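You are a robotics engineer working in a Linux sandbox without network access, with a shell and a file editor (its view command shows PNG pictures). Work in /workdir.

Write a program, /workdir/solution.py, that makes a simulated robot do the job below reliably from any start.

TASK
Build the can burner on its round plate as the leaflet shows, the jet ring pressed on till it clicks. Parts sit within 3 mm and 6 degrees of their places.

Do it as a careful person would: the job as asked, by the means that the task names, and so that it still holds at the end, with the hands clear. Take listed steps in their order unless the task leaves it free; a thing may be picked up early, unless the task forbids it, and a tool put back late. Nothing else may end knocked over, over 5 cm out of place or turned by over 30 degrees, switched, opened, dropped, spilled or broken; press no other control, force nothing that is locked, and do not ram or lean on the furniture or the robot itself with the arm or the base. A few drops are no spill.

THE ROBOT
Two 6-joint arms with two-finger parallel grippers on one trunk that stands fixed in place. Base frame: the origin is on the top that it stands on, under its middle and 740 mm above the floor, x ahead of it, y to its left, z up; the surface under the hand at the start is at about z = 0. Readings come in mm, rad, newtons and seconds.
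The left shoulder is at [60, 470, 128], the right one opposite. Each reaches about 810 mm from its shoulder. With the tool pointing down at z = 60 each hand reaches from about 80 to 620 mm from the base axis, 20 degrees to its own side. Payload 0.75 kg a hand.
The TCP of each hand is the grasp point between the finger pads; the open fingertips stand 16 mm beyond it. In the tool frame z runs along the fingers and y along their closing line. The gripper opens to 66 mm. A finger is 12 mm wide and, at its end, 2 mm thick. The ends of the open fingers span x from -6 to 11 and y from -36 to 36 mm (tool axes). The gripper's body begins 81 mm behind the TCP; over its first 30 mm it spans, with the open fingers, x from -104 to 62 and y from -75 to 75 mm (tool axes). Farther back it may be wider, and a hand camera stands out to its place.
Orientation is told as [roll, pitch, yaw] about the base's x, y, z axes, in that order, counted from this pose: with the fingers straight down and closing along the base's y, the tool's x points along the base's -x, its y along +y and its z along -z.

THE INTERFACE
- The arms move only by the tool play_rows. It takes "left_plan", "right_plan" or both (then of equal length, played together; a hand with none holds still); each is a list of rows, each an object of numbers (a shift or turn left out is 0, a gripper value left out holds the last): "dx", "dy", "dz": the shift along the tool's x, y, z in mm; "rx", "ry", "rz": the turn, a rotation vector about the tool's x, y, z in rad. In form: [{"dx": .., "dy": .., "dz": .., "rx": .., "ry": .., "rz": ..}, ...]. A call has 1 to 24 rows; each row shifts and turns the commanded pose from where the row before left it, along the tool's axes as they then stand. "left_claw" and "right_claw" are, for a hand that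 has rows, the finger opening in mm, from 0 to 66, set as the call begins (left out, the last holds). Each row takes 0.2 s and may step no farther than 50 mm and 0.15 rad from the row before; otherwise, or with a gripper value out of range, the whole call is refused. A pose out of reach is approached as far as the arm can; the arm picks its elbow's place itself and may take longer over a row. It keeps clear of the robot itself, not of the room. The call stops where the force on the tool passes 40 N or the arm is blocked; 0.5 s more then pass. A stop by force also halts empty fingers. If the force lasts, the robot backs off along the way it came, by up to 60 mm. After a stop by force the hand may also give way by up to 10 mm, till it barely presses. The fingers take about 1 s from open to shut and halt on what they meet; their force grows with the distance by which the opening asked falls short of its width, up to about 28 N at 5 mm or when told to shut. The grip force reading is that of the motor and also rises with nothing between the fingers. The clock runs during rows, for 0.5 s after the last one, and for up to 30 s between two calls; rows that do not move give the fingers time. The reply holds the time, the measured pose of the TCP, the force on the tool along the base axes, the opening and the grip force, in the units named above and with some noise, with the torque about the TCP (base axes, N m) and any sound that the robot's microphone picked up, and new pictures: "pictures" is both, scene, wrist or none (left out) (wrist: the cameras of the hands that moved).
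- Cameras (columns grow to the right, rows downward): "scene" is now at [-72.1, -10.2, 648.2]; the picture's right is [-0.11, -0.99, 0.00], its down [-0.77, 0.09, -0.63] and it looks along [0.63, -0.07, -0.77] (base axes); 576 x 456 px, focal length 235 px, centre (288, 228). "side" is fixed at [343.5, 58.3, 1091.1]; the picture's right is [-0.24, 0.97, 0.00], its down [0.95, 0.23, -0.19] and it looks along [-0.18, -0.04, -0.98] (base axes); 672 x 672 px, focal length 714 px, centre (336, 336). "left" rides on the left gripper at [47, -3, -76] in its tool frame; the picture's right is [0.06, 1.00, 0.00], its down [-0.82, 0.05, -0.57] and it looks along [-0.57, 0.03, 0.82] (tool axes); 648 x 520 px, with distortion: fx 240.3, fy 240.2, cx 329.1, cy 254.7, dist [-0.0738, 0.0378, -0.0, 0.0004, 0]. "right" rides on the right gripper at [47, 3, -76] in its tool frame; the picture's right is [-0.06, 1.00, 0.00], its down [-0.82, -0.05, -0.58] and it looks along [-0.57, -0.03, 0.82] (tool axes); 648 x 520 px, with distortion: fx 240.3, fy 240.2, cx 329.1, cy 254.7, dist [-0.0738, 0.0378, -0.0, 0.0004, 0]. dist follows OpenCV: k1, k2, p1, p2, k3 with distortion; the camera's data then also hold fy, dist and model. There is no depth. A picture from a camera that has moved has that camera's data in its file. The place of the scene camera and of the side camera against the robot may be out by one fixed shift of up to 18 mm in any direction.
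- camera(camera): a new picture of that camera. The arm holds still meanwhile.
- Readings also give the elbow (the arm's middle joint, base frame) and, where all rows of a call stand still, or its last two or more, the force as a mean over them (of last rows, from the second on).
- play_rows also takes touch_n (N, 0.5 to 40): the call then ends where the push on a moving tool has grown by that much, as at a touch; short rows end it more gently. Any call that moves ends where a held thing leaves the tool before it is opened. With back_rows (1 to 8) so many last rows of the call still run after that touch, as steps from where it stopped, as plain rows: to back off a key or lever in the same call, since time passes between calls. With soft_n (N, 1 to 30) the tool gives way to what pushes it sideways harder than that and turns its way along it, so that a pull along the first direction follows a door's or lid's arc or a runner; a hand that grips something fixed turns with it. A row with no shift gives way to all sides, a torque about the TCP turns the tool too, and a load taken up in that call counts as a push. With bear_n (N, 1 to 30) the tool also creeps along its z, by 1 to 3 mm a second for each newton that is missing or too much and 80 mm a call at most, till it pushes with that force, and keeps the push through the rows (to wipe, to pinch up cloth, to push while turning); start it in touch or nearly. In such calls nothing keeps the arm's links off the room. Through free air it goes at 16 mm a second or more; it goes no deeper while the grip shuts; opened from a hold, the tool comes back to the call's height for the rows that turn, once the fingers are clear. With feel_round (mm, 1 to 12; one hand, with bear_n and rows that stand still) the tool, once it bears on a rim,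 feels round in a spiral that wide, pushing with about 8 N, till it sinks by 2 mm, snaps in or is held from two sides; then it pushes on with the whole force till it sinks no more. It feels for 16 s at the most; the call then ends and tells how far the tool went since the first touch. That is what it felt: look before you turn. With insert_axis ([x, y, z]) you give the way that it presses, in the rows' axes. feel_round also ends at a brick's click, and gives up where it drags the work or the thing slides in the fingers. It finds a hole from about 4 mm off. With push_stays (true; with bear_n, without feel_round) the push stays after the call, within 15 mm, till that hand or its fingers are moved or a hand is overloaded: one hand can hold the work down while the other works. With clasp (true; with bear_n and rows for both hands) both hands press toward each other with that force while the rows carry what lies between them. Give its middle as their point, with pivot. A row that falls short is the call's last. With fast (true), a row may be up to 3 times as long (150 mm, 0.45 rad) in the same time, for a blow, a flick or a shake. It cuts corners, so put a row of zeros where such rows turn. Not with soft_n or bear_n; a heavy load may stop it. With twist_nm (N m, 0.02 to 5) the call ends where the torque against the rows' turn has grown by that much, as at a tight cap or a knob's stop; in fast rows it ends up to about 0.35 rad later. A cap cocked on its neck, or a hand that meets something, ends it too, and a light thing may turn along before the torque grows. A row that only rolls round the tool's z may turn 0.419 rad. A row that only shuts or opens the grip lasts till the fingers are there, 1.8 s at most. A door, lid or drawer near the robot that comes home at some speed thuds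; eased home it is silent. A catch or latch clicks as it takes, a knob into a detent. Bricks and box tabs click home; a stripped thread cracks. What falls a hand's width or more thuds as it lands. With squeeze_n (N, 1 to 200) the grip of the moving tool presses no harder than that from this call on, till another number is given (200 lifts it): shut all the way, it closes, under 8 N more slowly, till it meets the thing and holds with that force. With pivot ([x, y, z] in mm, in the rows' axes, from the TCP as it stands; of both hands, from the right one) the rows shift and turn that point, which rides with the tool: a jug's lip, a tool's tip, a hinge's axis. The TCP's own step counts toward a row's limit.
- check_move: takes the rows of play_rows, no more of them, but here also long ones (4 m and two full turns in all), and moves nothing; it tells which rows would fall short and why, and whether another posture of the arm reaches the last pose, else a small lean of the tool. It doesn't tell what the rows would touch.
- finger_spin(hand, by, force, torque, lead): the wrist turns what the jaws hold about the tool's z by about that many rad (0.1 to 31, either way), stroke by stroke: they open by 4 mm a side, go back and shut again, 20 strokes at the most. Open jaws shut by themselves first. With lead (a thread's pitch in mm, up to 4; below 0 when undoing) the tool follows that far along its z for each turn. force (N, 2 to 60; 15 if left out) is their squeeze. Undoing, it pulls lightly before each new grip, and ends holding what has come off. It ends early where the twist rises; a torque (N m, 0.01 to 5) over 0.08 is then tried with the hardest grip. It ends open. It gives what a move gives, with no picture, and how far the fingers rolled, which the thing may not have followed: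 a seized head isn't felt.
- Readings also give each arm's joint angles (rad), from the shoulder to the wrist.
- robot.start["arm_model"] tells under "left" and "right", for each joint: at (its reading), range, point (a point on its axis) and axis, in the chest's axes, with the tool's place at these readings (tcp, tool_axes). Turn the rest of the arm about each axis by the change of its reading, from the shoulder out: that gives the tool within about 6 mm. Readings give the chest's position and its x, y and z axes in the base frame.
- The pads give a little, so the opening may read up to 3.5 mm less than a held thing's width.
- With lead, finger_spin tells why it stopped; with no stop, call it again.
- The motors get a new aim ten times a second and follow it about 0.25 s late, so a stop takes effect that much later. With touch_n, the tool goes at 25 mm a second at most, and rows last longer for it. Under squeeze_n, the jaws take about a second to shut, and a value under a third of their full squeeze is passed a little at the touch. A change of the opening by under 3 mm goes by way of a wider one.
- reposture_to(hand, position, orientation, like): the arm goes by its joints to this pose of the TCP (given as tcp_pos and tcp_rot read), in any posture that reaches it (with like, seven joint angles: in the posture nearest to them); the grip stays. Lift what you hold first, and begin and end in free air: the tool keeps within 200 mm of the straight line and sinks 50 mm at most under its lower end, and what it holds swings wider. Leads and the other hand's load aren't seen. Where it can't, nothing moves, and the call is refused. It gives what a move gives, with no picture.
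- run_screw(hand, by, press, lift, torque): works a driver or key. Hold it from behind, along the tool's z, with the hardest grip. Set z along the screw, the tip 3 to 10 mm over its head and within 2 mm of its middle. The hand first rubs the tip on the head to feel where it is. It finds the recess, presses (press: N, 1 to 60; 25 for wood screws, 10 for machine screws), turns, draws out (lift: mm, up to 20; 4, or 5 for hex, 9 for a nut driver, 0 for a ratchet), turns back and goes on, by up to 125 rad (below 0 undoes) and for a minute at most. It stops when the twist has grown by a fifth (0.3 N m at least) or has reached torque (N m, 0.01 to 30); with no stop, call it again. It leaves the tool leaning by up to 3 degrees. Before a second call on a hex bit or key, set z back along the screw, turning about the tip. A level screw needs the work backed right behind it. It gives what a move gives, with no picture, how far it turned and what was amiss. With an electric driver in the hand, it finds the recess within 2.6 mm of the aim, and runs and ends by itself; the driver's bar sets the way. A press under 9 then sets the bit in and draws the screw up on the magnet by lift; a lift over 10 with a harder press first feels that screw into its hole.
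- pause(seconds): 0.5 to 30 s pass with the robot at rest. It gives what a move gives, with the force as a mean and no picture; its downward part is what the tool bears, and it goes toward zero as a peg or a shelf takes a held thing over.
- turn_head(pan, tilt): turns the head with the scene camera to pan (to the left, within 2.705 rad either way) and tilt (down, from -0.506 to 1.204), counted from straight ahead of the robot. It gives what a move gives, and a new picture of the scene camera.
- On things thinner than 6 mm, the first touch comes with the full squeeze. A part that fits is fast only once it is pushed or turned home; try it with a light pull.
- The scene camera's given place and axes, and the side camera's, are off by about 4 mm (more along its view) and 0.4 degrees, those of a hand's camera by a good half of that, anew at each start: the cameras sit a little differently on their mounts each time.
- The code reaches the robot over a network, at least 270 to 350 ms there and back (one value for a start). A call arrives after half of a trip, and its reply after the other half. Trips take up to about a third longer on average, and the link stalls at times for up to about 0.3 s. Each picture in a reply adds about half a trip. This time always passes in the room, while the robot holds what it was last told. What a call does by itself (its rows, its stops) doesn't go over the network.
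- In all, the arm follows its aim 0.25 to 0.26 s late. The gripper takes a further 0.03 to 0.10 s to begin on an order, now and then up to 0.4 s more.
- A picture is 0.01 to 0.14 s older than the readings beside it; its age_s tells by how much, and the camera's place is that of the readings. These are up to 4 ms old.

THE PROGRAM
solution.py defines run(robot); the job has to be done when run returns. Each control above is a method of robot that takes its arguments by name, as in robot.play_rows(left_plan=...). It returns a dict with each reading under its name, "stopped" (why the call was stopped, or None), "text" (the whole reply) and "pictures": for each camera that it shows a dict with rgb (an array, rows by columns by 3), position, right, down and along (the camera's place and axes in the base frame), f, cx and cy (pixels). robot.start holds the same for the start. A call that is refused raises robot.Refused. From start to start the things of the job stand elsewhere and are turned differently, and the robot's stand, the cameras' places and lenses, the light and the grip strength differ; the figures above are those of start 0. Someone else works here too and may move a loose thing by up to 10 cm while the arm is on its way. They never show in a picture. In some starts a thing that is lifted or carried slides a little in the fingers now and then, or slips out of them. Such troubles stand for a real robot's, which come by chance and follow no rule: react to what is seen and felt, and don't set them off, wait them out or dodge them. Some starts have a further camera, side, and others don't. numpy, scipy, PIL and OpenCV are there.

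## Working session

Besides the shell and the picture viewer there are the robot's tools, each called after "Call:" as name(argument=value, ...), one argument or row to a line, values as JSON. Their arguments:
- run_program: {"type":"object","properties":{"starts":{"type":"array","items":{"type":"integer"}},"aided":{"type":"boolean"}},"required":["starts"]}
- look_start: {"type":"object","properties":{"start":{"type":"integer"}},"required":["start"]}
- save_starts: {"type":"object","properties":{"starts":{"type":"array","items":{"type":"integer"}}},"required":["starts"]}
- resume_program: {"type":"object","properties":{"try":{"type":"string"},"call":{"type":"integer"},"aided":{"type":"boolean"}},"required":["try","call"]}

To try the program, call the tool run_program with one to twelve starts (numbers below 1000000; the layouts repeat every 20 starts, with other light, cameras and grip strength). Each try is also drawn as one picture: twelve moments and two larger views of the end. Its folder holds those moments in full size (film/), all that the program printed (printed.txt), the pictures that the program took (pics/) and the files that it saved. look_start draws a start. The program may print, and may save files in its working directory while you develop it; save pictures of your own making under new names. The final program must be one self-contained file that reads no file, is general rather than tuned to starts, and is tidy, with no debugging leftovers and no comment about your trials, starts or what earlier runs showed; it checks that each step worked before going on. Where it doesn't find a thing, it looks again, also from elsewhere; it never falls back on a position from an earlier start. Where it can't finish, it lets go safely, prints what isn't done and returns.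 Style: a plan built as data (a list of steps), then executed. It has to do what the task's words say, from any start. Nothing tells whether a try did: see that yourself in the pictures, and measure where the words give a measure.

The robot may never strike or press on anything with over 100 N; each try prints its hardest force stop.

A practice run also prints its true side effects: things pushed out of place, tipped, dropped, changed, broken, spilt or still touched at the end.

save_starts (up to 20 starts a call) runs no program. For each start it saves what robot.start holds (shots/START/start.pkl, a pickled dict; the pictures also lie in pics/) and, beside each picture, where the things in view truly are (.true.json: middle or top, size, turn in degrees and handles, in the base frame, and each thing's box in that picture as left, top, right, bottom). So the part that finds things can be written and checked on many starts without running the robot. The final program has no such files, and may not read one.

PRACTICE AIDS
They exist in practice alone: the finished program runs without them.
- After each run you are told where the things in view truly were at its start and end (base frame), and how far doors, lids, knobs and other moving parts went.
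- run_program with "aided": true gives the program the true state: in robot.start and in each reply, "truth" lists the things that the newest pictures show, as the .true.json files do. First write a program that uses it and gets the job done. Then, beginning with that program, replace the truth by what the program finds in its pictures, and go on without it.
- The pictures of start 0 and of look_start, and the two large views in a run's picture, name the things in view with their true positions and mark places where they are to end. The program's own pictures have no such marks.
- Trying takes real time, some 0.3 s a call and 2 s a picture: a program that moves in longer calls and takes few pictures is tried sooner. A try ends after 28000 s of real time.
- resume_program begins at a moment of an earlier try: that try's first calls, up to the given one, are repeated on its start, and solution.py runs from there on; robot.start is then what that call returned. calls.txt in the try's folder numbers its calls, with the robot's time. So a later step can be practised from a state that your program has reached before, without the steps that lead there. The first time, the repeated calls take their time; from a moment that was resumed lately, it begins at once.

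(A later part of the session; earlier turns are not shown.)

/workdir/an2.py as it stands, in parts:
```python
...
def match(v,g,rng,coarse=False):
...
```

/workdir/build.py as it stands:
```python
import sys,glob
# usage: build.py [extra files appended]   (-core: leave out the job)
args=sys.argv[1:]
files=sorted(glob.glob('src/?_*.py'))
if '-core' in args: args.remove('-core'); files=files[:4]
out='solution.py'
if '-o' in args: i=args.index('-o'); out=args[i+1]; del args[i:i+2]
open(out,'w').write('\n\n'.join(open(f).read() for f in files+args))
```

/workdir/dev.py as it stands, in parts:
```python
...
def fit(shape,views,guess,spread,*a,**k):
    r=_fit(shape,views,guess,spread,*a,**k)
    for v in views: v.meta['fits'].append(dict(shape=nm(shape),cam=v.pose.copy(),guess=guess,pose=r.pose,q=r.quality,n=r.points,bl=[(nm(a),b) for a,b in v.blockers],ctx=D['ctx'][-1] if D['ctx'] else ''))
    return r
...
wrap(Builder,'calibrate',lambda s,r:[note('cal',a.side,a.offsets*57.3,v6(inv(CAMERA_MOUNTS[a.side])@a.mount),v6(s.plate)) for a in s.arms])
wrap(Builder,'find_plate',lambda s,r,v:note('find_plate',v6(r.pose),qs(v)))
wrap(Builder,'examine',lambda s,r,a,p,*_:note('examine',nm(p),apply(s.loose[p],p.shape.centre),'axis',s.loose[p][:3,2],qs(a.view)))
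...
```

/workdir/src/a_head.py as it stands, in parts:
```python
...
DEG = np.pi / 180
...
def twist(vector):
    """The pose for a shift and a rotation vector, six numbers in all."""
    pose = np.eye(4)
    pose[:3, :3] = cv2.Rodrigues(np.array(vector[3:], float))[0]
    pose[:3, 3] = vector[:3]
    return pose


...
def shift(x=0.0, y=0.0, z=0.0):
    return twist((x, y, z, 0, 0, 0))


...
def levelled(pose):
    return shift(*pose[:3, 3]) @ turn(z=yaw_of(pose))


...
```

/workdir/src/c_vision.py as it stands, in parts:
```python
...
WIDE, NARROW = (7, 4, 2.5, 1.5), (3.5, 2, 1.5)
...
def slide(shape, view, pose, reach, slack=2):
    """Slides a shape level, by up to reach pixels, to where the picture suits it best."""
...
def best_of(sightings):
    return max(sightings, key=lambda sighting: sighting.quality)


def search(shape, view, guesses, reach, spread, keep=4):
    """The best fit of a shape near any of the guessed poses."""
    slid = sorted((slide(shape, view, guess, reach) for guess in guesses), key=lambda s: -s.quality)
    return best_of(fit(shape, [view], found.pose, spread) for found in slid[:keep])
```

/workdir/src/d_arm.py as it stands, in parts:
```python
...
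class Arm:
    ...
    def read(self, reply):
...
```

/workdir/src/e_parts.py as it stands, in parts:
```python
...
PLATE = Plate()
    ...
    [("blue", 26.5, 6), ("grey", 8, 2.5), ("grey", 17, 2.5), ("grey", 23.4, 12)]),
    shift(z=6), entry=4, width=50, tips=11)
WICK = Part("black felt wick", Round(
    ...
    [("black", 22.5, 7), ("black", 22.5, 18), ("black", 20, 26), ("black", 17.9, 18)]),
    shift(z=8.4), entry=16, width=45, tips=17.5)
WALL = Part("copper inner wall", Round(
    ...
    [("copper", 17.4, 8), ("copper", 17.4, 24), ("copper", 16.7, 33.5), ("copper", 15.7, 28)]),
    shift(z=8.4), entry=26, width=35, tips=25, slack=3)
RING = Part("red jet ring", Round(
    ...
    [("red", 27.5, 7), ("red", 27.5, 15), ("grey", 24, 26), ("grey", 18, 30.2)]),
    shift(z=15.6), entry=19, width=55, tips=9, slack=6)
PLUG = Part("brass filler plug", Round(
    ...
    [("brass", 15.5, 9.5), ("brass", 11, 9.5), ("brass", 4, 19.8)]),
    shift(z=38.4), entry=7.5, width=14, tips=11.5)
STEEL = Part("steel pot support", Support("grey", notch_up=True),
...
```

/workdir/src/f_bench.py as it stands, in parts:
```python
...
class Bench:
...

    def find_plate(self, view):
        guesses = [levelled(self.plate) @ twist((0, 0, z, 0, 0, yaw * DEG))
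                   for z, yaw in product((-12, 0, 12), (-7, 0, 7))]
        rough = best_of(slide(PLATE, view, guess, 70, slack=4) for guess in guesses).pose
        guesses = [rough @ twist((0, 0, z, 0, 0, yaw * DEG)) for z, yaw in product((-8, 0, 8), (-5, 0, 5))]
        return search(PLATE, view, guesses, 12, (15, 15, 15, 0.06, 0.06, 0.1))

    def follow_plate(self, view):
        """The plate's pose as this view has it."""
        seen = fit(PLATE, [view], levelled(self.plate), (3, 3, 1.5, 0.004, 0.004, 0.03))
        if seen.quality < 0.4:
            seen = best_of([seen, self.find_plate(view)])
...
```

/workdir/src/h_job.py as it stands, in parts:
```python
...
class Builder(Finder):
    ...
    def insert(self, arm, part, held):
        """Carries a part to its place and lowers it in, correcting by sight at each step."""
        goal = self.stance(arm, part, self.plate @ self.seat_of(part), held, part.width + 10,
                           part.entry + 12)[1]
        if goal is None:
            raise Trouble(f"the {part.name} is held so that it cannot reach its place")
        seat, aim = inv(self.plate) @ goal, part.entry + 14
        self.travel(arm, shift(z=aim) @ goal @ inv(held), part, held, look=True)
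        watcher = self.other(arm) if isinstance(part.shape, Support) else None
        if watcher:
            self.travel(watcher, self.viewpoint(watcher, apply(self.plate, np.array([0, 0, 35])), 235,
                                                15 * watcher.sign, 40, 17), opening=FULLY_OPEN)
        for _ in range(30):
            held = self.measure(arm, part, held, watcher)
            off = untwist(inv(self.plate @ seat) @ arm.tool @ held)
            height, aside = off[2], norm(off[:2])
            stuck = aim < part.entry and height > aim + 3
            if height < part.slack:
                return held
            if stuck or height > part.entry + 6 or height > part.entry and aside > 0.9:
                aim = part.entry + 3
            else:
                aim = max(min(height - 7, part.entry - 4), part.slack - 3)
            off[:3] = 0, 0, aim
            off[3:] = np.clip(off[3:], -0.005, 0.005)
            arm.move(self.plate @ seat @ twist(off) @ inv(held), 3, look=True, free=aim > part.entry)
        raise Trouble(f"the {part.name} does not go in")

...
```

View /workdir/v/a.png

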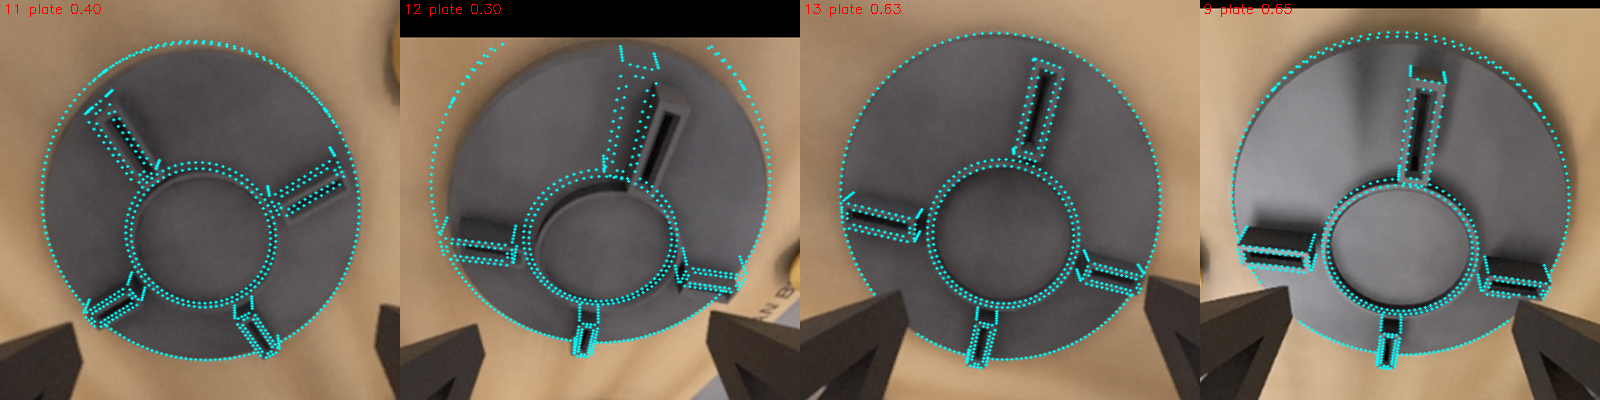

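```bash
cd /workdir && cat > ed.py <<'E'
def sub(f,*pairs):
    import glob
    f=glob.glob('src/%s_*.py'%f)[0] if len(f)==1 else f
    s=open(f).read()
    for a,b in zip(pairs[::2],pairs[1::2]):
        assert s.count(a)==1,(s.count(a),a)
        s=s.replace(a,b)
    open(f,'w').write(s)
def redef(f,name,new):
    """replace a def/class (by its first line's start) with new text"""
    import glob,re
    f=glob.glob('src/%s_*.py'%f)[0] if len(f)==1 else f
    L=open(f).read().split('\n')
    I=[i for i,l in enumerate(L) if re.match(r'\s*(def|class) %s\b'%name,l)]
    assert len(I)==1,(name,I)
    i=I[0];ind=len(L[i])-len(L[i].lstrip());j=i+1
    while j<len(L) and (not L[j].strip() or len(L[j])-len(L[j].lstrip())>ind): j+=1
    while not L[j-1].strip(): j-=1
    L[i:j]=new.strip('\n').split('\n') if new.strip() else []
    if not new.strip(): del L[i-1]
    open(f,'w').write('\n'.join(L))
E
python3 - <<'E'
from ed import *
redef('c','search','''
def search(shape, view, guesses, reach, spread, keep=4):
    """The best fit of a shape near any of the guessed poses."""
    slid = sorted((slide(shape, view, guess, reach) for guess in guesses), key=lambda s: -s.quality)
    return best_of(fit(shape, [view], found.pose, spread) for found in slid[:keep])


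def polish(shape, views, guess, spread, hops, start=None):
    """Fits a shape, then again from poses a hop away, for as long as that gives a better fit."""
    best = fit(shape, views, guess, spread, start=start)
    for _ in range(3):
        other = best_of(fit(shape, views, guess, spread, NARROW, best.pose @ twist(sign * np.array(hop)))
                        for hop, sign in product(hops, (-1, 1)))
        if other.quality < best.quality + 0.01:
            break
        best = other
    return best
''')
redef('f','find_plate','''
    def find_plate(self, view):
        guesses = [levelled(self.plate) @ twist((0, 0, z, 0, 0, yaw * DEG))
                   for z, yaw in product((-12, 0, 12), (-8, 0, 8))]
        rough = best_of(slide(PLATE, view, guess, 70, slack=4) for guess in guesses).pose
        guesses = [rough @ twist((0, 0, z, 0, 0, yaw * DEG))
                   for z, yaw in product((-8, 0, 8), range(-12, 13, 4))]
        spread = (15, 15, 15, 0.06, 0.06, 0.1)
        rough = search(PLATE, view, guesses, 15, spread).pose
        return polish(PLATE, [view], levelled(rough), spread, np.diag(spread)[3:] * 0.7, rough)
''')
sub('h',"if height < part.slack:","if height < part.slack or stuck and height < part.slack + 1.8:")
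E
python3 build.py dev.py
```

```text
(no output)
```

Call:
run_program(
  starts=[1,6],
  aided=true,
)

```text
start 1: the program ran to its end; ended at 210 s after 75 calls; force stops 0; side effects: canb wick is still touched; picture: runs/010_start1/film.png
truly, at the start (base frame, mm): blue fuel cup middle [385.0, -42.0, 18.0], turned 84.0 degrees; black felt wick middle [339.0, 301.0, 22.0], turned -51.0 degrees; copper inner wall middle [213.0, 198.0, 26.0], turned 108.0 degrees; brass filler plug middle [156.0, 10.0, 19.0], turned 16.0 degrees; steel pot support middle [305.0, -170.0, 48.0], turned -90.0 degrees; brass pot support middle [380.0, -170.0, 48.0], turned -90.0 degrees; red jet ring middle [207.0, -233.0, 24.0], turned -112.0 degrees; can burner board middle [294.0, 30.0, 12.0], turned -90.0 degrees; steel priming plate middle [259.0, 30.0, 20.0], turned -90.0 degrees; can burner leaflet middle [566.0, 35.0, 133.0], turned -89.0 degrees
truly, at the end (base frame, mm): blue fuel cup middle [260.0, 29.0, 26.0], turned 59.0 degrees; black felt wick middle [259.0, 29.0, 47.0], turned -66.0 degrees; copper inner wall middle [213.0, 198.0, 26.0], turned 108.0 degrees; brass filler plug middle [156.0, 10.0, 19.0], turned 16.0 degrees; steel pot support middle [305.0, -170.0, 48.0], turned -90.0 degrees; brass pot support middle [380.0, -170.0, 48.0], turned -90.0 degrees; red jet ring middle [207.0, -233.0, 24.0], turned -112.0 degrees; steel priming plate middle [259.0, 30.0, 20.0], turned -90.0 degrees; can burner board middle [294.0, 30.0, 12.0], turned -90.0 degrees; can burner leaflet middle [566.0, 35.0, 133.0], turned -89.0 degrees; teal pack towel middle [115.0, -712.0, 21.0], its own corners [[211.0, -631.0, 1.0], [186.0, -705.0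, 1.0], [75.0, -814.0, 18.0], [132.0, -641.0, 7.0]], 22% lying open; blue bandana middle [420.0, -718.0, 25.0], its own corners [[476.0, -678.0, 38.0], [563.0, -693.0, 8.0], [307.0, -696.0, 91.0], [291.0, -755.0, 0.0]], 21% lying open
the blue fuel cup is not where it was
Stopped: the black felt wick does not go in. Not done: put the wick into the cup; put the inner wall into the wick; press the jet ring on till it clicks; put the filler plug in; slot the steel pot support in; slot the brass pot support in across it; take the hands clear.

start 6: the program ran to its end; ended at 185 s after 68 calls; force stops 0; side effects: canb wick is still touched; picture: runs/010_start6/film.png
truly, at the start (base frame, mm): blue fuel cup middle [362.0, 257.0, 18.0], turned 13.0 degrees; black felt wick middle [198.0, 27.0, 22.0], turned 6.0 degrees; copper inner wall middle [232.0, 251.0, 26.0], turned 1.0 degrees; brass filler plug middle [443.0, -121.0, 19.0], turned -97.0 degrees; steel pot support middle [355.0, -220.0, 48.0], turned -90.0 degrees; brass pot support middle [430.0, -220.0, 48.0], turned -90.0 degrees; red jet ring middle [219.0, -162.0, 24.0], turned -80.0 degrees; steel priming plate middle [309.0, -20.0, 20.0], turned -90.0 degrees; can burner board middle [344.0, -20.0, 12.0], turned -90.0 degrees; can burner leaflet middle [610.0, -30.0, 133.0], turned -88.0 degrees
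truly, at the end (base frame, mm): blue fuel cup middle [309.0, -20.0, 26.0], turned -1.0 degrees; black felt wick middle [308.0, -19.0, 48.0], turned 36.0 degrees; copper inner wall middle [232.0, 251.0, 26.0], turned 1.0 degrees; brass filler plug middle [443.0, -121.0, 19.0], turned -97.0 degrees; steel pot support middle [355.0, -220.0, 48.0], turned -90.0 degrees; brass pot support middle [430.0, -220.0, 48.0], turned -90.0 degrees; red jet ring middle [219.0, -162.0, 24.0], turned -80.0 degrees; steel priming plate middle [309.0, -20.0, 20.0], turned -90.0 degrees; can burner board middle [344.0, -20.0, 12.0], turned -90.0 degrees; can burner leaflet middle [610.0, -30.0, 133.0], turned -88.0 degrees; teal pack towel middle [165.0, -762.0, 21.0], its own corners [[262.0, -681.0, 1.0], [236.0, -755.0, 1.0], [125.0, -864.0, 18.0], [182.0, -691.0, 7.0]], 22% lying open
Stopped: the black felt wick does not go in. Not done: put the wick into the cup; put the inner wall into the wick; press the jet ring on till it clicks; put the filler plug in; slot the steel pot support in; slot the brass pot support in across it; take the hands clear.
```

```bash
cd /workdir && sed -n 11,42p runs/010_start6/log.txt | cut -c1-200; grep -E "TROUBLE|cal |check" runs/010_start1/log.txt
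```

```text
 16   70s cal left [ 0.86  0.21  0.46 -0.69  1.58  0.33] [-0.57  1.72  2.13 -0.1   0.12  0.1 ] [306.65 -17.66   9.     0.     0.    -0.24]
 16   70s cal right [-0.05 -0.06  0.03  1.01  0.07  0.64] [ 1.35  1.13  2.   -0.14  0.34  0.2 ] [306.65 -17.66   9.     0.     0.    -0.24]
 17   71s grip cup ('left', 'tip [ 0.    1.29 12.29] lean 15')
 18   75s examine cup [356.25 260.44  14.86] axis [0.01 0.04 1.  ] cup 0.63/168
 19   78s examine cup [356.21 260.35  15.06] axis [-0.02  0.    1.  ] cup 0.60/169
 22   84s held cup w 50.2 d [-0.45  1.17  1.11 -0.39 -0.12 -0.  ] rel [ 49.53 277.85  -8.65] [-0.74 -0.01] pl [306.65 -17.66   9.    -0.24] F 3.7 cup 0.58/148
 23   87s held cup w 50.2 d [-0.09 -0.23  0.38 -0.39 -0.07 -0.  ] rel [ 46.4  279.53  18.9 ] [ 0.16 -0.33] pl [306.65 -17.66   9.    -0.24] F -7.9 cup 0.60/148
 24   91s held cup w 50.2 d [-0.17  0.01 -0.05 -0.12 -0.04 -0.  ] rel [-1.31 -1.08 17.64] [-0.02  0.16] pl [306.61 -17.61   9.18  -0.25] F 4.5 plate 0.63/307 cup 0.55/149
 25   94s held cup w 50.2 d [ 0.18 -0.18  0.55  0.51 -0.15 -0.  ] rel [ 0.31 -0.79  7.17] [-0.25  0.69] pl [306.51 -17.71   9.04  -0.27] F 4.4 plate 0.68/355 cup 0.59/148
 26   96s held cup w 50.2 d [-0.01  0.16 -0.1   0.57 -0.08 -0.  ] rel [ 0.36 -0.4   1.31] [-0.53  0.84] pl [306.39 -17.78   9.16  -0.27] F 5.1 plate 0.68/363 cup 0.52/149
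 27   98s held cup w 50.2 d [ 0.04 -0.    0.15 -0.06 -0.32  0.  ] rel [ 0.42 -0.56  1.45] [-0.18  0.9 ] pl [306.4  -17.77   9.13  -0.27] F 4.9 plate 0.69/362 cup 0.55/150
 30  106s check cup [-0.62 -0.06  7.64 -1.49  0.22 -0.01] plate 0.72/547 cup 0.66/174
 31  107s grip wick ('left', 'tip [ 0.    1.29 18.79] lean 15')
 32  110s examine wick [195.5   28.22  23.24] axis [ 0.   -0.02  1.  ] wick 0.63/183
 33  113s examine wick [195.19  28.01  23.65] axis [ 0.01 -0.04  1.  ] wick 0.66/181
 36  120s held wick w 44.2 d [-0.51 -0.43  0.18  0.17  0.44 -0.  ] rel [-112.76   45.53   -6.2 ] [ 0.57 -2.06] pl [306.78 -17.63   8.91  -0.26] F 0.7 wick 0.60/156
 37  122s held wick w 44.2 d [-0.07  0.04 -0.01  0.03  0.25 -0.  ] rel [-112.75   46.98   20.41] [ 0.47 -2.47] pl [306.78 -17.63   8.91  -0.26] F -7.7 wick 0.66/155
 38  126s held wick w 44.2 d [-0.01 -0.02  0.01  0.09 -0.03  0.  ] rel [-0.07  0.01 32.66] [-0.22  0.5 ] pl [306.67 -17.51   9.09  -0.26] F 5.2 plate 0.67/299 wick 0.61/155
 39  128s held wick w 44.2 d [ 0.06  0.1  -0.08  1.01 -0.09  0.  ] rel [-0.33 -0.44 19.11] [-0.7   1.22] pl [306.79 -17.73   8.87  -0.27] F 2.3 plate 0.65/291 wick 0.55/157
 40  130s held wick w 44.2 d [ 0.25 -0.58  0.53  0.75  0.05 -0.  ] rel [-1.4   0.56 13.58] [-0.68  0.96] pl [306.75 -17.82   9.02  -0.26] F 2.4 plate 0.65/316 wick 0.51/138
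 41  132s held wick w 44.2 d [-0.3   0.5  -0.43  0.43  0.05  0.  ] rel [0.09 0.44 6.23] [-0.47  0.42] pl [306.72 -17.39   8.99  -0.25] F -1.4 plate 0.67/333 wick 0.44/138
 42  135s held wick w 44.2 d [-0.14 -1.01  0.78 -1.04  0.06  0.  ] rel [-0.81  1.32  4.28] [ 0.56 -0.65] pl [306.48 -17.53   9.19  -0.27] F 5.6 plate 0.68/340 wick 0.48/127
 43  137s held wick w 44.2 d [ 0.63 -0.14  0.34  0.03 -0.05 -0.  ] rel [-1.15  1.12 15.31] [ 0.5  -0.55] pl [307.06 -17.48   9.06  -0.24] F -6.9 plate 0.68/315 wick 0.52/151
 44  139s held wick w 44.2 d [ 0.12 -0.21  0.24 -0.09 -0.06 -0.  ] rel [-0.32 -0.64 13.19] [ 0.42 -0.24] pl [306.8  -17.81   9.07  -0.27] F 5.1 plate 0.67/308 wick 0.50/156
 45  141s held wick w 44.2 d [-0.   -0.04 -0.01 -0.06  0.08  0.  ] rel [-0.94  0.23 18.42] [ 0.44 -0.3 ] pl [307.18 -17.55   9.17  -0.22] F -4.1 plate 0.67/297 wick 0.50/156
 46  143s held wick w 44.2 d [-0.46  1.39 -1.3   0.57 -0.28  0.  ] rel [ 0.7  -1.07 18.18] [0.18 0.44] pl [306.72 -17.44   9.13  -0.24] F -4.2 plate 0.66/293 wick 0.52/158
 47  144s held wick w 44.2 d [-0.1   0.31 -0.34  0.56  0.09  0.  ] rel [ 1.93 -0.31 18.91] [-0.61  0.57] pl [306.97 -17.52   9.28  -0.21] F -0.9 plate 0.67/291 wick 0.57/159
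 48  146s held wick w 44.2 d [-0.02 -0.02  0.06  0.13  0.19 -0.  ] rel [ 0.06 -0.66 20.06] [-0.47  0.5 ] pl [306.73 -17.48   8.97  -0.24] F -1.1 plate 0.66/296 wick 0.56/159
 49  148s held wick w 44.2 d [ 0.06 -0.11  0.16  0.1   0.05  0.  ] rel [-0.49 -0.77 13.3 ] [-0.31  0.17] pl [306.54 -17.95   9.03  -0.25] F 2.3 plate 0.66/316 wick 0.49/148
 50  150s held wick w 44.2 d [-0.06 -0.25  0.53 -0.01 -0.19  0.  ] rel [ 0.15 -2.08  9.83] [-0.33  0.67] pl [306.74 -17.72   8.97  -0.25] F 5.3 plate 0.66/321 wick 0.38/141
 51  152s held wick w 44.2 d [-0.03  0.41 -0.67  0.06  0.15 -0.  ] rel [ 0.66 -0.26 16.1 ] [-0.17 -0.09] pl [307.05 -17.45   9.19  -0.23] F -7.0 plate 0.67/301 wick 0.52/159
 52  154s held wick w 44.2 d [ 0.05 -0.25  0.17 -0.14  0.11 -0.  ] rel [ 0.29 -0.74 12.65] [-0.26  0.15] pl [306.58 -17.66   9.04  -0.26] F 3.4 plate 0.66/317 wick 0.47/158
 16   71s cal left [ 0.3   0.1   0.25  0.65  0.16 -0.21] [ 0.62  0.39  1.   -0.07  0.22  0.13] [260.93  32.73   9.     0.     0.     0.52]
 16   71s cal right [-0.04  0.38 -0.41  1.34 -1.15  4.12] [ 0.75 -0.3   3.24 -0.48 -0.07 -0.02] [260.93  32.73   9.     0.     0.     0.52]
 19   80s TROUBLE in examine the blue fuel cup is not where it was
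 35  122s check cup [ 0.38 -0.39  7.24 -0.74 -0.56 -0.  ] plate 0.67/547 cup 0.60/172
 75  210s TROUBLE in insert the black felt wick does not go in
```

```bash
cd /workdir && python3 - <<'E'
from ed import *
sub('h','''        for _ in range(30):
''','''        height = np.inf
        for _ in range(30):
''','''            height, aside = off[2], norm(off[:2])
            stuck = aim < part.entry and height > aim + 3
            if height < part.slack or stuck and height < part.slack + 1.8:''','''            stuck = off[2] > max(aim + 5, height - 1)
            height, aside = off[2], norm(off[:2])
            if height < part.slack or stuck and height < part.slack + 3:''','''height > part.entry and aside > 0.9:''','''aim > part.entry and aside > 0.9:''','''aim = max(min(height - 7, part.entry - 4), part.slack - 3)''','''aim = min(aim - 3, max(height - 8, part.slack - 3))''')
sub('e','shift(z=6), entry=4','shift(z=8), entry=2','shift(z=8.4), entry=16','shift(z=10), entry=16','shift(z=8.4), entry=26','shift(z=10), entry=26','shift(z=15.6)','shift(z=17.6)','shift(z=38.4)','shift(z=40.4)')
E
python3 build.py dev.py
```

```text
(no output)
```

Call:
run_program(
  starts=[9,6],
  aided=true,
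)

```text
start 9: the program ran to its end; ended at 133 s after 39 calls; force stops 2, the hardest at 40 N; side effects: none; picture: runs/011_start9/film.png
truly, at the start (base frame, mm): blue fuel cup middle [344.0, 210.0, 18.0], turned -56.0 degrees; black felt wick middle [219.0, 289.0, 22.0], turned 153.0 degrees; copper inner wall middle [419.0, 212.0, 26.0], turned 58.0 degrees; brass filler plug middle [306.0, -261.0, 19.0], turned 168.0 degrees; steel pot support middle [355.0, -220.0, 48.0], turned -90.0 degrees; brass pot support middle [430.0, -220.0, 48.0], turned -90.0 degrees; red jet ring middle [137.0, 55.0, 15.0], turned -69.0 degrees; steel priming plate middle [309.0, -20.0, 20.0], turned -90.0 degrees; can burner board middle [344.0, -20.0, 12.0], turned -90.0 degrees; can burner leaflet middle [611.0, -8.0, 133.0], turned -92.0 degrees
truly, at the end (base frame, mm): blue fuel cup middle [309.0, -20.0, 26.0], turned -71.0 degrees; black felt wick middle [219.0, 289.0, 22.0], turned 153.0 degrees; copper inner wall middle [419.0, 212.0, 26.0], turned 58.0 degrees; brass filler plug middle [306.0, -261.0, 19.0], turned 168.0 degrees; steel pot support middle [355.0, -220.0, 48.0], turned -90.0 degrees; brass pot support middle [430.0, -220.0, 48.0], turned -90.0 degrees; red jet ring middle [137.0, 55.0, 15.0], turned -69.0 degrees; steel priming plate middle [309.0, -20.0, 20.0], turned -90.0 degrees; can burner board middle [344.0, -20.0, 12.0], turned -90.0 degrees; teal pack towel middle [165.0, -762.0, 21.0], its own corners [[262.0, -681.0, 1.0], [236.0, -755.0, 1.0], [125.0, -864.0, 18.0], [182.0, -691.0, 7.0]], 22% lying open
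the left arm stopped: stopped in row 17 (left hand): the arm was blocked (upper arm on something outside); the commanded pose is now the measured one
the left arm stopped: stopped in row 5 (left hand): the force on the tool passed its limit at 40 N (the readings are from after the stop); the commanded pose is now the measured one
the left arm stopped: stopped in row 5 (left hand): the force on the tool passed its limit at 40 N (the readings are from after the stop); the commanded pose is now the measured one
Stopped: the left arm stopped: stopped in row 4 (left hand): the arm was blocked (upper arm on something outside); the commanded pose is now the measured one. Not done: put the wick into the cup; put the inner wall into the wick; press the jet ring on till it clicks; put the filler plug in; slot the steel pot support in; slot the brass pot support in across it; take the hands clear.

start 6: the program ran to its end; ended at 268 s after 92 calls; force stops 0; side effects: none; picture: runs/011_start6/film.png
truly, at the start (base frame, mm): blue fuel cup middle [362.0, 257.0, 18.0], turned 13.0 degrees; black felt wick middle [198.0, 27.0, 22.0], turned 6.0 degrees; copper inner wall middle [232.0, 251.0, 26.0], turned 1.0 degrees; brass filler plug middle [443.0, -121.0, 19.0], turned -97.0 degrees; steel pot support middle [355.0, -220.0, 48.0], turned -90.0 degrees; brass pot support middle [430.0, -220.0, 48.0], turned -90.0 degrees; red jet ring middle [219.0, -162.0, 24.0], turned -80.0 degrees; steel priming plate middle [309.0, -20.0, 20.0], turned -90.0 degrees; can burner board middle [344.0, -20.0, 12.0], turned -90.0 degrees; can burner leaflet middle [610.0, -30.0, 133.0], turned -88.0 degrees
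truly, at the end (base frame, mm): blue fuel cup middle [310.0, -19.0, 26.0], turned 0.0 degrees; black felt wick middle [310.0, -18.0, 33.0], turned 39.0 degrees; copper inner wall middle [310.0, -19.0, 37.0], turned 2.0 degrees; brass filler plug middle [443.0, -121.0, 19.0], turned -97.0 degrees; steel pot support middle [356.0, -220.0, 48.0], turned -90.0 degrees; brass pot support middle [430.0, -220.0, 48.0], turned -90.0 degrees; red jet ring middle [312.0, -17.0, 43.0], turned -90.0 degrees; steel priming plate middle [310.0, -20.0, 20.0], turned -90.0 degrees; can burner board middle [344.0, -20.0, 12.0], turned -90.0 degrees; can burner leaflet middle [610.0, -30.0, 133.0], turned -88.0 degrees
t: [0.0, -0.34, 0.812]
right_contact_force: [1.4, 2.9, 12.4]
right_mean force: [2.72, 5.57, 10.44]
right_wrist_torque: [-0.52, 0.09, -0.1]
right_gripper_width: 53.8
right_grasp_force: 32.6
right_joint angles: [1.103, 0.452, 0.0, 1.552, -0.131, 0.817, 0.365]
right_elbow: [142.9, -305.0, 371.8]
right joints allow a turn about the tool's z of: [2.618, -3.316]
chest position: [-0.1, 0.0, 128.0]
chest axes: [[1.0, 0.0, 0.0001], [0.0, 1.0, 0.0], [-0.0001, 0.0, 1.0]]
head pan, tilt: [-0.002, 1.0]
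time: 261.5
left_tcp_pos: [266.2, 388.2, 226.8]
left_tcp_rot: [0.021, -0.044, -0.452]
left_contact_force: [0.2, -0.6, -0.1]
left_mean force: [0.94, -0.58, 0.02]
left_wrist_torque: [-0.03, -0.01, 0.01]
left_gripper_width: 65.9
left_grasp_force: 0.0
left_joint angles: [0.393, -0.483, 0.0, 2.037, -0.019, 1.545, -0.059]
left_elbow: [-20.1, 503.0, 420.9]
right_tcp_pos: [312.2, -14.8, 51.2]
right_tcp_rot: [0.004, -0.344, 0.804]
right_contact_force: [-3.4, -6.5, 18.3]
right_mean force: [-1.8, -3.5, 17.1]
right_wrist_torque: [-0.47, 0.23, -0.06]
right_gripper_width: 53.8
right_grasp_force: 32.4
right_joint angles: [1.101, 0.457, 0.0, 1.567, -0.134, 0.792, 0.374]
right_elbow: [144.0, -303.9, 371.0]
right joints allow a turn about the tool's z of: [2.618, -3.316]
chest position: [-0.1, 0.0, 128.0]
chest axes: [[1.0, 0.0, 0.0002], [0.0, 1.0, 0.0], [-0.0002, 0.0, 1.0]]
head pan, tilt: [-0.002, 1.0]
time: 265.6
left_tcp_pos: [266.2, 388.2, 226.9]
left_tcp_rot: [0.021, -0.044, -0.452]
left_contact_force: [1.8, 0.6, -0.3]
left_mean force: [0.6, -0.46, 0.0]
left_wrist_torque: [0.0, 0.0, -0.01]
left_gripper_width: 65.9
left_grasp_force: 0.1
left_joint angles: [0.393, -0.483, 0.0, 2.037, -0.019, 1.545, -0.059]
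left_elbow: [-20.1, 503.0, 420.9]
right_tcp_pos: [316.0, -11.0, 40.3]
right_tcp_rot: [0.005, -0.368, 0.812]
right_contact_force: [-3.0, -4.9, 29.9]
right_mean force: [-2.97, -4.71, 26.06]
right_wrist_torque: [-0.85, 0.0, -0.19]
right_gripper_width: 53.4
right_grasp_force: 31.9
right_joint angles: [1.1, 0.478, 0.0, 1.58, -0.145, 0.737, 0.377]
right_elbow: [146.8, -300.0, 367.1]
right joints allow a turn about the tool's z of: [2.618, -3.316]
chest position: [-0.1, 0.0, 128.0]
chest axes: [[1.0, 0.0, 0.0003], [0.0, 1.0, 0.0], [-0.0003, 0.0, 1.0]]
head pan, tilt: [-0.002, 1.0]
Stopped: the right arm stopped: out of reach. Not done: press the jet ring on till it clicks; put the filler plug in; slot the steel pot support in; slot the brass pot support in across it; take the hands clear.
```

```bash
cd /workdir && tail -32 runs/011_start6/log.txt | cut -c1-220; tail -12 runs/011_start9/log.txt | cut -c1-150;  python3 show.py 011_start6 49 55 62 65 70 79 86 90
```

```text
 56  172s held wall w 34.2 d [-0.4  -0.25  1.01  0.47 -0.01  0.  ] rel [-82.   270.77 -11.89] [ 1.15 -0.65] pl [307.31 -17.95   8.79  -0.08] F 1.0 wall 0.56/114
 57  175s held wall w 34.2 d [ 0.11 -1.    1.91  0.17 -0.01 -0.  ] rel [-83.96 273.17  17.09] [ 1.36 -0.84] pl [307.31 -17.95   8.79  -0.08] F -7.2 wall 0.70/110
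 58  180s held wall w 34.2 d [ 0.03 -0.13  0.02 -1.3  -0.12 -0.  ] rel [ 0.74  0.81 43.32] [ 0.92 -0.72] pl [307.56 -18.04   8.94  -0.1 ] F 4.7 plate 0.72/373 wall 0.67/109
 59  183s held wall w 34.2 d [ 0.03 -0.11  0.14 -0.05  0.04  0.  ] rel [ 1.23 -0.19 30.86] [ 0.39 -0.02] pl [307.57 -18.04   8.98  -0.1 ] F 4.4 plate 0.69/330 wall 0.60/109
 60  184s held wall w 34.2 d [ 0.   -0.11  0.01 -0.19  0.04  0.  ] rel [-0.09  0.67 27.58] [ 0.68 -0.26] pl [307.6  -17.97   8.99  -0.09] F 1.1 plate 0.68/310 wall 0.60/109
 61  186s held wall w 34.2 d [ 0.04 -0.58  0.6   1.03  0.06  0.  ] rel [-0.6   0.52 20.54] [-0.16  0.77] pl [307.34 -18.2    8.84  -0.08] F 5.0 plate 0.67/294 wall 0.66/90
 62  188s held wall w 34.2 d [ 0.03 -0.16  0.16 -0.01 -0.   -0.  ] rel [-0.63  0.12 11.63] [0.04 0.35] pl [307.07 -18.04   8.97  -0.09] F 2.9 plate 0.65/284 wall 0.64/80
 63  190s held wall w 34.2 d [-0.03 -0.01  0.1   0.1   0.07 -0.  ] rel [-0.7   0.13  5.28] [-0.14  0.25] pl [306.95 -18.     8.87  -0.09] F 8.1 plate 0.65/292 wall 0.55/71
 64  192s held wall w 34.2 d [-0.01  0.01 -0.05 -0.05  0.04 -0.  ] rel [-0.73  0.01  4.94] [-0.16  0.23] pl [306.92 -18.05   8.81  -0.09] F 10.0 plate 0.65/293 wall 0.55/69
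 65  194s held wall w 33.9 d [-0.03 -0.91 -0.18 -2.06 -0.06 -0.  ] rel [-0.62 -0.19  3.59] [ 1.05 -0.79] pl [307.06 -18.3    8.77  -0.1 ] F 13.3 plate 0.65/288 wall 0.56/67
 66  197s held wall w 33.9 d [-0.01 -0.69 -0.11 -1.46 -0.02  0.  ] rel [-0.62 -0.24  3.41] [ 1.28 -0.86] pl [307.16 -18.32   8.95  -0.1 ] F 12.9 plate 0.64/288 wall 0.59/66
 69  204s check wall [ 1.15 -1.25  8.65  2.04  0.72 -0.01] plate 0.71/529 wall 0.64/96
 70  206s grip ring ('right', 'tip [ 0.    1.29 10.29] lean 15')
 72  216s examine ring [ 217.63 -160.17   22.74] axis [-0. -0.  1.] ring 0.79/215
 73  218s examine ring [ 217.56 -160.03   22.79] axis [-0. -0.  1.] ring 0.80/214
 78  229s held ring w 53.8 d [-0.06 -1.97 -0.06 -0.46 -0.05  0.  ] rel [ -88.99 -142.3   -18.29] [-0.26  0.04] pl [307.72 -18.56   9.    -0.08] F 0.1 ring 0.79/171
 79  232s held ring w 53.8 d [ 0.03  0.15 -0.07  0.19 -0.04 -0.  ] rel [ -89.59 -145.08    8.65] [-0.52  0.05] pl [307.72 -18.56   9.    -0.08] F -8.7 ring 0.86/171
 80  237s held ring w 53.8 d [ 0.07 -0.21  0.07 -0.25 -0.16 -0.  ] rel [ 1.76 -0.15 35.76] [-0.02 -0.12] pl [307.23 -18.42   8.98  -0.13] F 4.8 plate 0.69/303 ring 0.81/171
 81  239s held ring w 53.8 d [-0.02  0.02 -0.03 -0.02  0.05  0.  ] rel [ 0.83 -1.67 22.11] [ 0.04 -0.01] pl [307.25 -18.57   8.99  -0.15] F 4.7 plate 0.64/273 ring 0.82/171
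 82  241s held ring w 53.8 d [-0.01  0.06 -0.03  0.06  0.02 -0.  ] rel [-0.37 -1.83 19.56] [0.16 0.4 ] pl [306.95 -18.63   9.04  -0.12] F -0.1 plate 0.64/269 ring 0.82/171
 83  243s held ring w 53.8 d [ 0.01 -0.03  0.02 -0.02 -0.01 -0.  ] rel [ 0.06 -0.53 22.44] [0.16 0.38] pl [306.91 -18.69   9.12  -0.11] F -2.3 plate 0.64/272 ring 0.82/171
 84  245s held ring w 53.8 d [ 0.01 -0.02 -0.   -0.04 -0.02 -0.  ] rel [ 0.99  1.75 17.96] [-0.01 -0.1 ] pl [307.23 -18.46   9.16  -0.16] F 5.5 plate 0.64/271 ring 0.83/171
 85  247s held ring w 53.8 d [-0.01  0.03 -0.01  0.03  0.01 -0.  ] rel [ 1.15  2.51 12.92] [-0.17 -0.51] pl [307.33 -18.53   8.79  -0.14] F 4.9 plate 0.63/271 ring 0.84/171
 86  249s held ring w 53.8 d [-0.01  0.    0.02  0.01  0.01 -0.  ] rel [1.17 3.37 7.25] [-0.2  -0.84] pl [307.24 -18.64   8.93  -0.15] F 5.2 plate 0.61/268 ring 0.80/171
 87  251s held ring w 53.8 d [ 0.05 -0.48  0.06 -1.95 -0.23  0.  ] rel [1.55 3.74 6.68] [0.67 0.34] pl [307.01 -18.63   9.14  -0.14] F 4.9 plate 0.60/268 ring 0.82/157
 88  253s held ring w 53.8 d [ 0.05 -0.09  0.01 -0.18 -0.1  -0.  ] rel [1.72 4.24 7.02] [-0.17 -0.53] pl [307.02 -18.64   9.    -0.15] F 4.9 plate 0.60/270 ring 0.85/148
 89  257s held ring w 53.8 d [-0.05 -0.73 -0.09 -3.25  0.07 -0.  ] rel [2.81 4.6  5.34] [1.44 0.87] pl [307.12 -18.51   8.8   -0.16] F 12.4 plate 0.58/266 ring 0.45/138
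 90  262s held ring w 53.8 d [ 0.11 -1.81  0.55 -2.1   0.17 -0.  ] rel [ 1.99  2.26 -0.71] [3.03 1.97] pl [307.33 -18.18   8.97  -0.12] F 18.3 plate 0.57/277 ring 0.26/160
 91  266s held ring w 53.4 d [ 0.03  0.33  1.09  0.68  0.11 -0.  ] rel [  6.18   6.48 -10.42] [1.67 0.37] pl [307.54 -17.63   8.92  -0.13] F 29.9 plate 0.49/274 ring 0.22/70
 92  268s !! play_rows None ["right hand out of reach, approached as far as the arm can: row 1 (row 1: the arm can't take that pose from this posture; short by 0.0 mm and 0.052 rad)"]
 92  268s TROUBLE in let_go the right arm stopped: out of reach
 92  268s cpu 17.806443026
 34  123s TROUBLE in travel the left arm stopped: stopped in row 17 (left hand): the arm was blocked (upper arm on something outside); the commanded p
 35  125s !! turn_head None ['hardest press of base, trunk or arm so far: 43 N', 'stops so far: 1']
 35  125s grip wick ('left', 'tip [ 0.    1.29 18.79] lean 15')
 36  127s !! play_rows stopped in row 5 (left hand): the force on the tool passed its limit at 40 N (the readings are from after the stop); the comman
 36  127s TROUBLE in travel the left arm stopped: stopped in row 5 (left hand): the force on the tool passed its limit at 40 N (the readings are from 
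 37  129s !! turn_head None ['the left upper arm leant on something, up to 20 N', 'hardest press of base, trunk or arm so far: 49 N', 'stops so far: 2
 37  129s grip wick ('left', 'tip [ 0.    1.29 18.79] lean 15')
 38  131s !! play_rows stopped in row 5 (left hand): the force on the tool passed its limit at 40 N (the readings are from after the stop); the comman
 38  131s TROUBLE in travel the left arm stopped: stopped in row 5 (left hand): the force on the tool passed its limit at 40 N (the readings are from 
 39  133s !! play_rows stopped in row 4 (left hand): the arm was blocked (upper arm on something outside); the commanded pose is now the measured one 
 39  133s TROUBLE in travel the left arm stopped: stopped in row 4 (left hand): the arm was blocked (upper arm on something outside); the commanded po
 39  133s cpu 13.786150344
```

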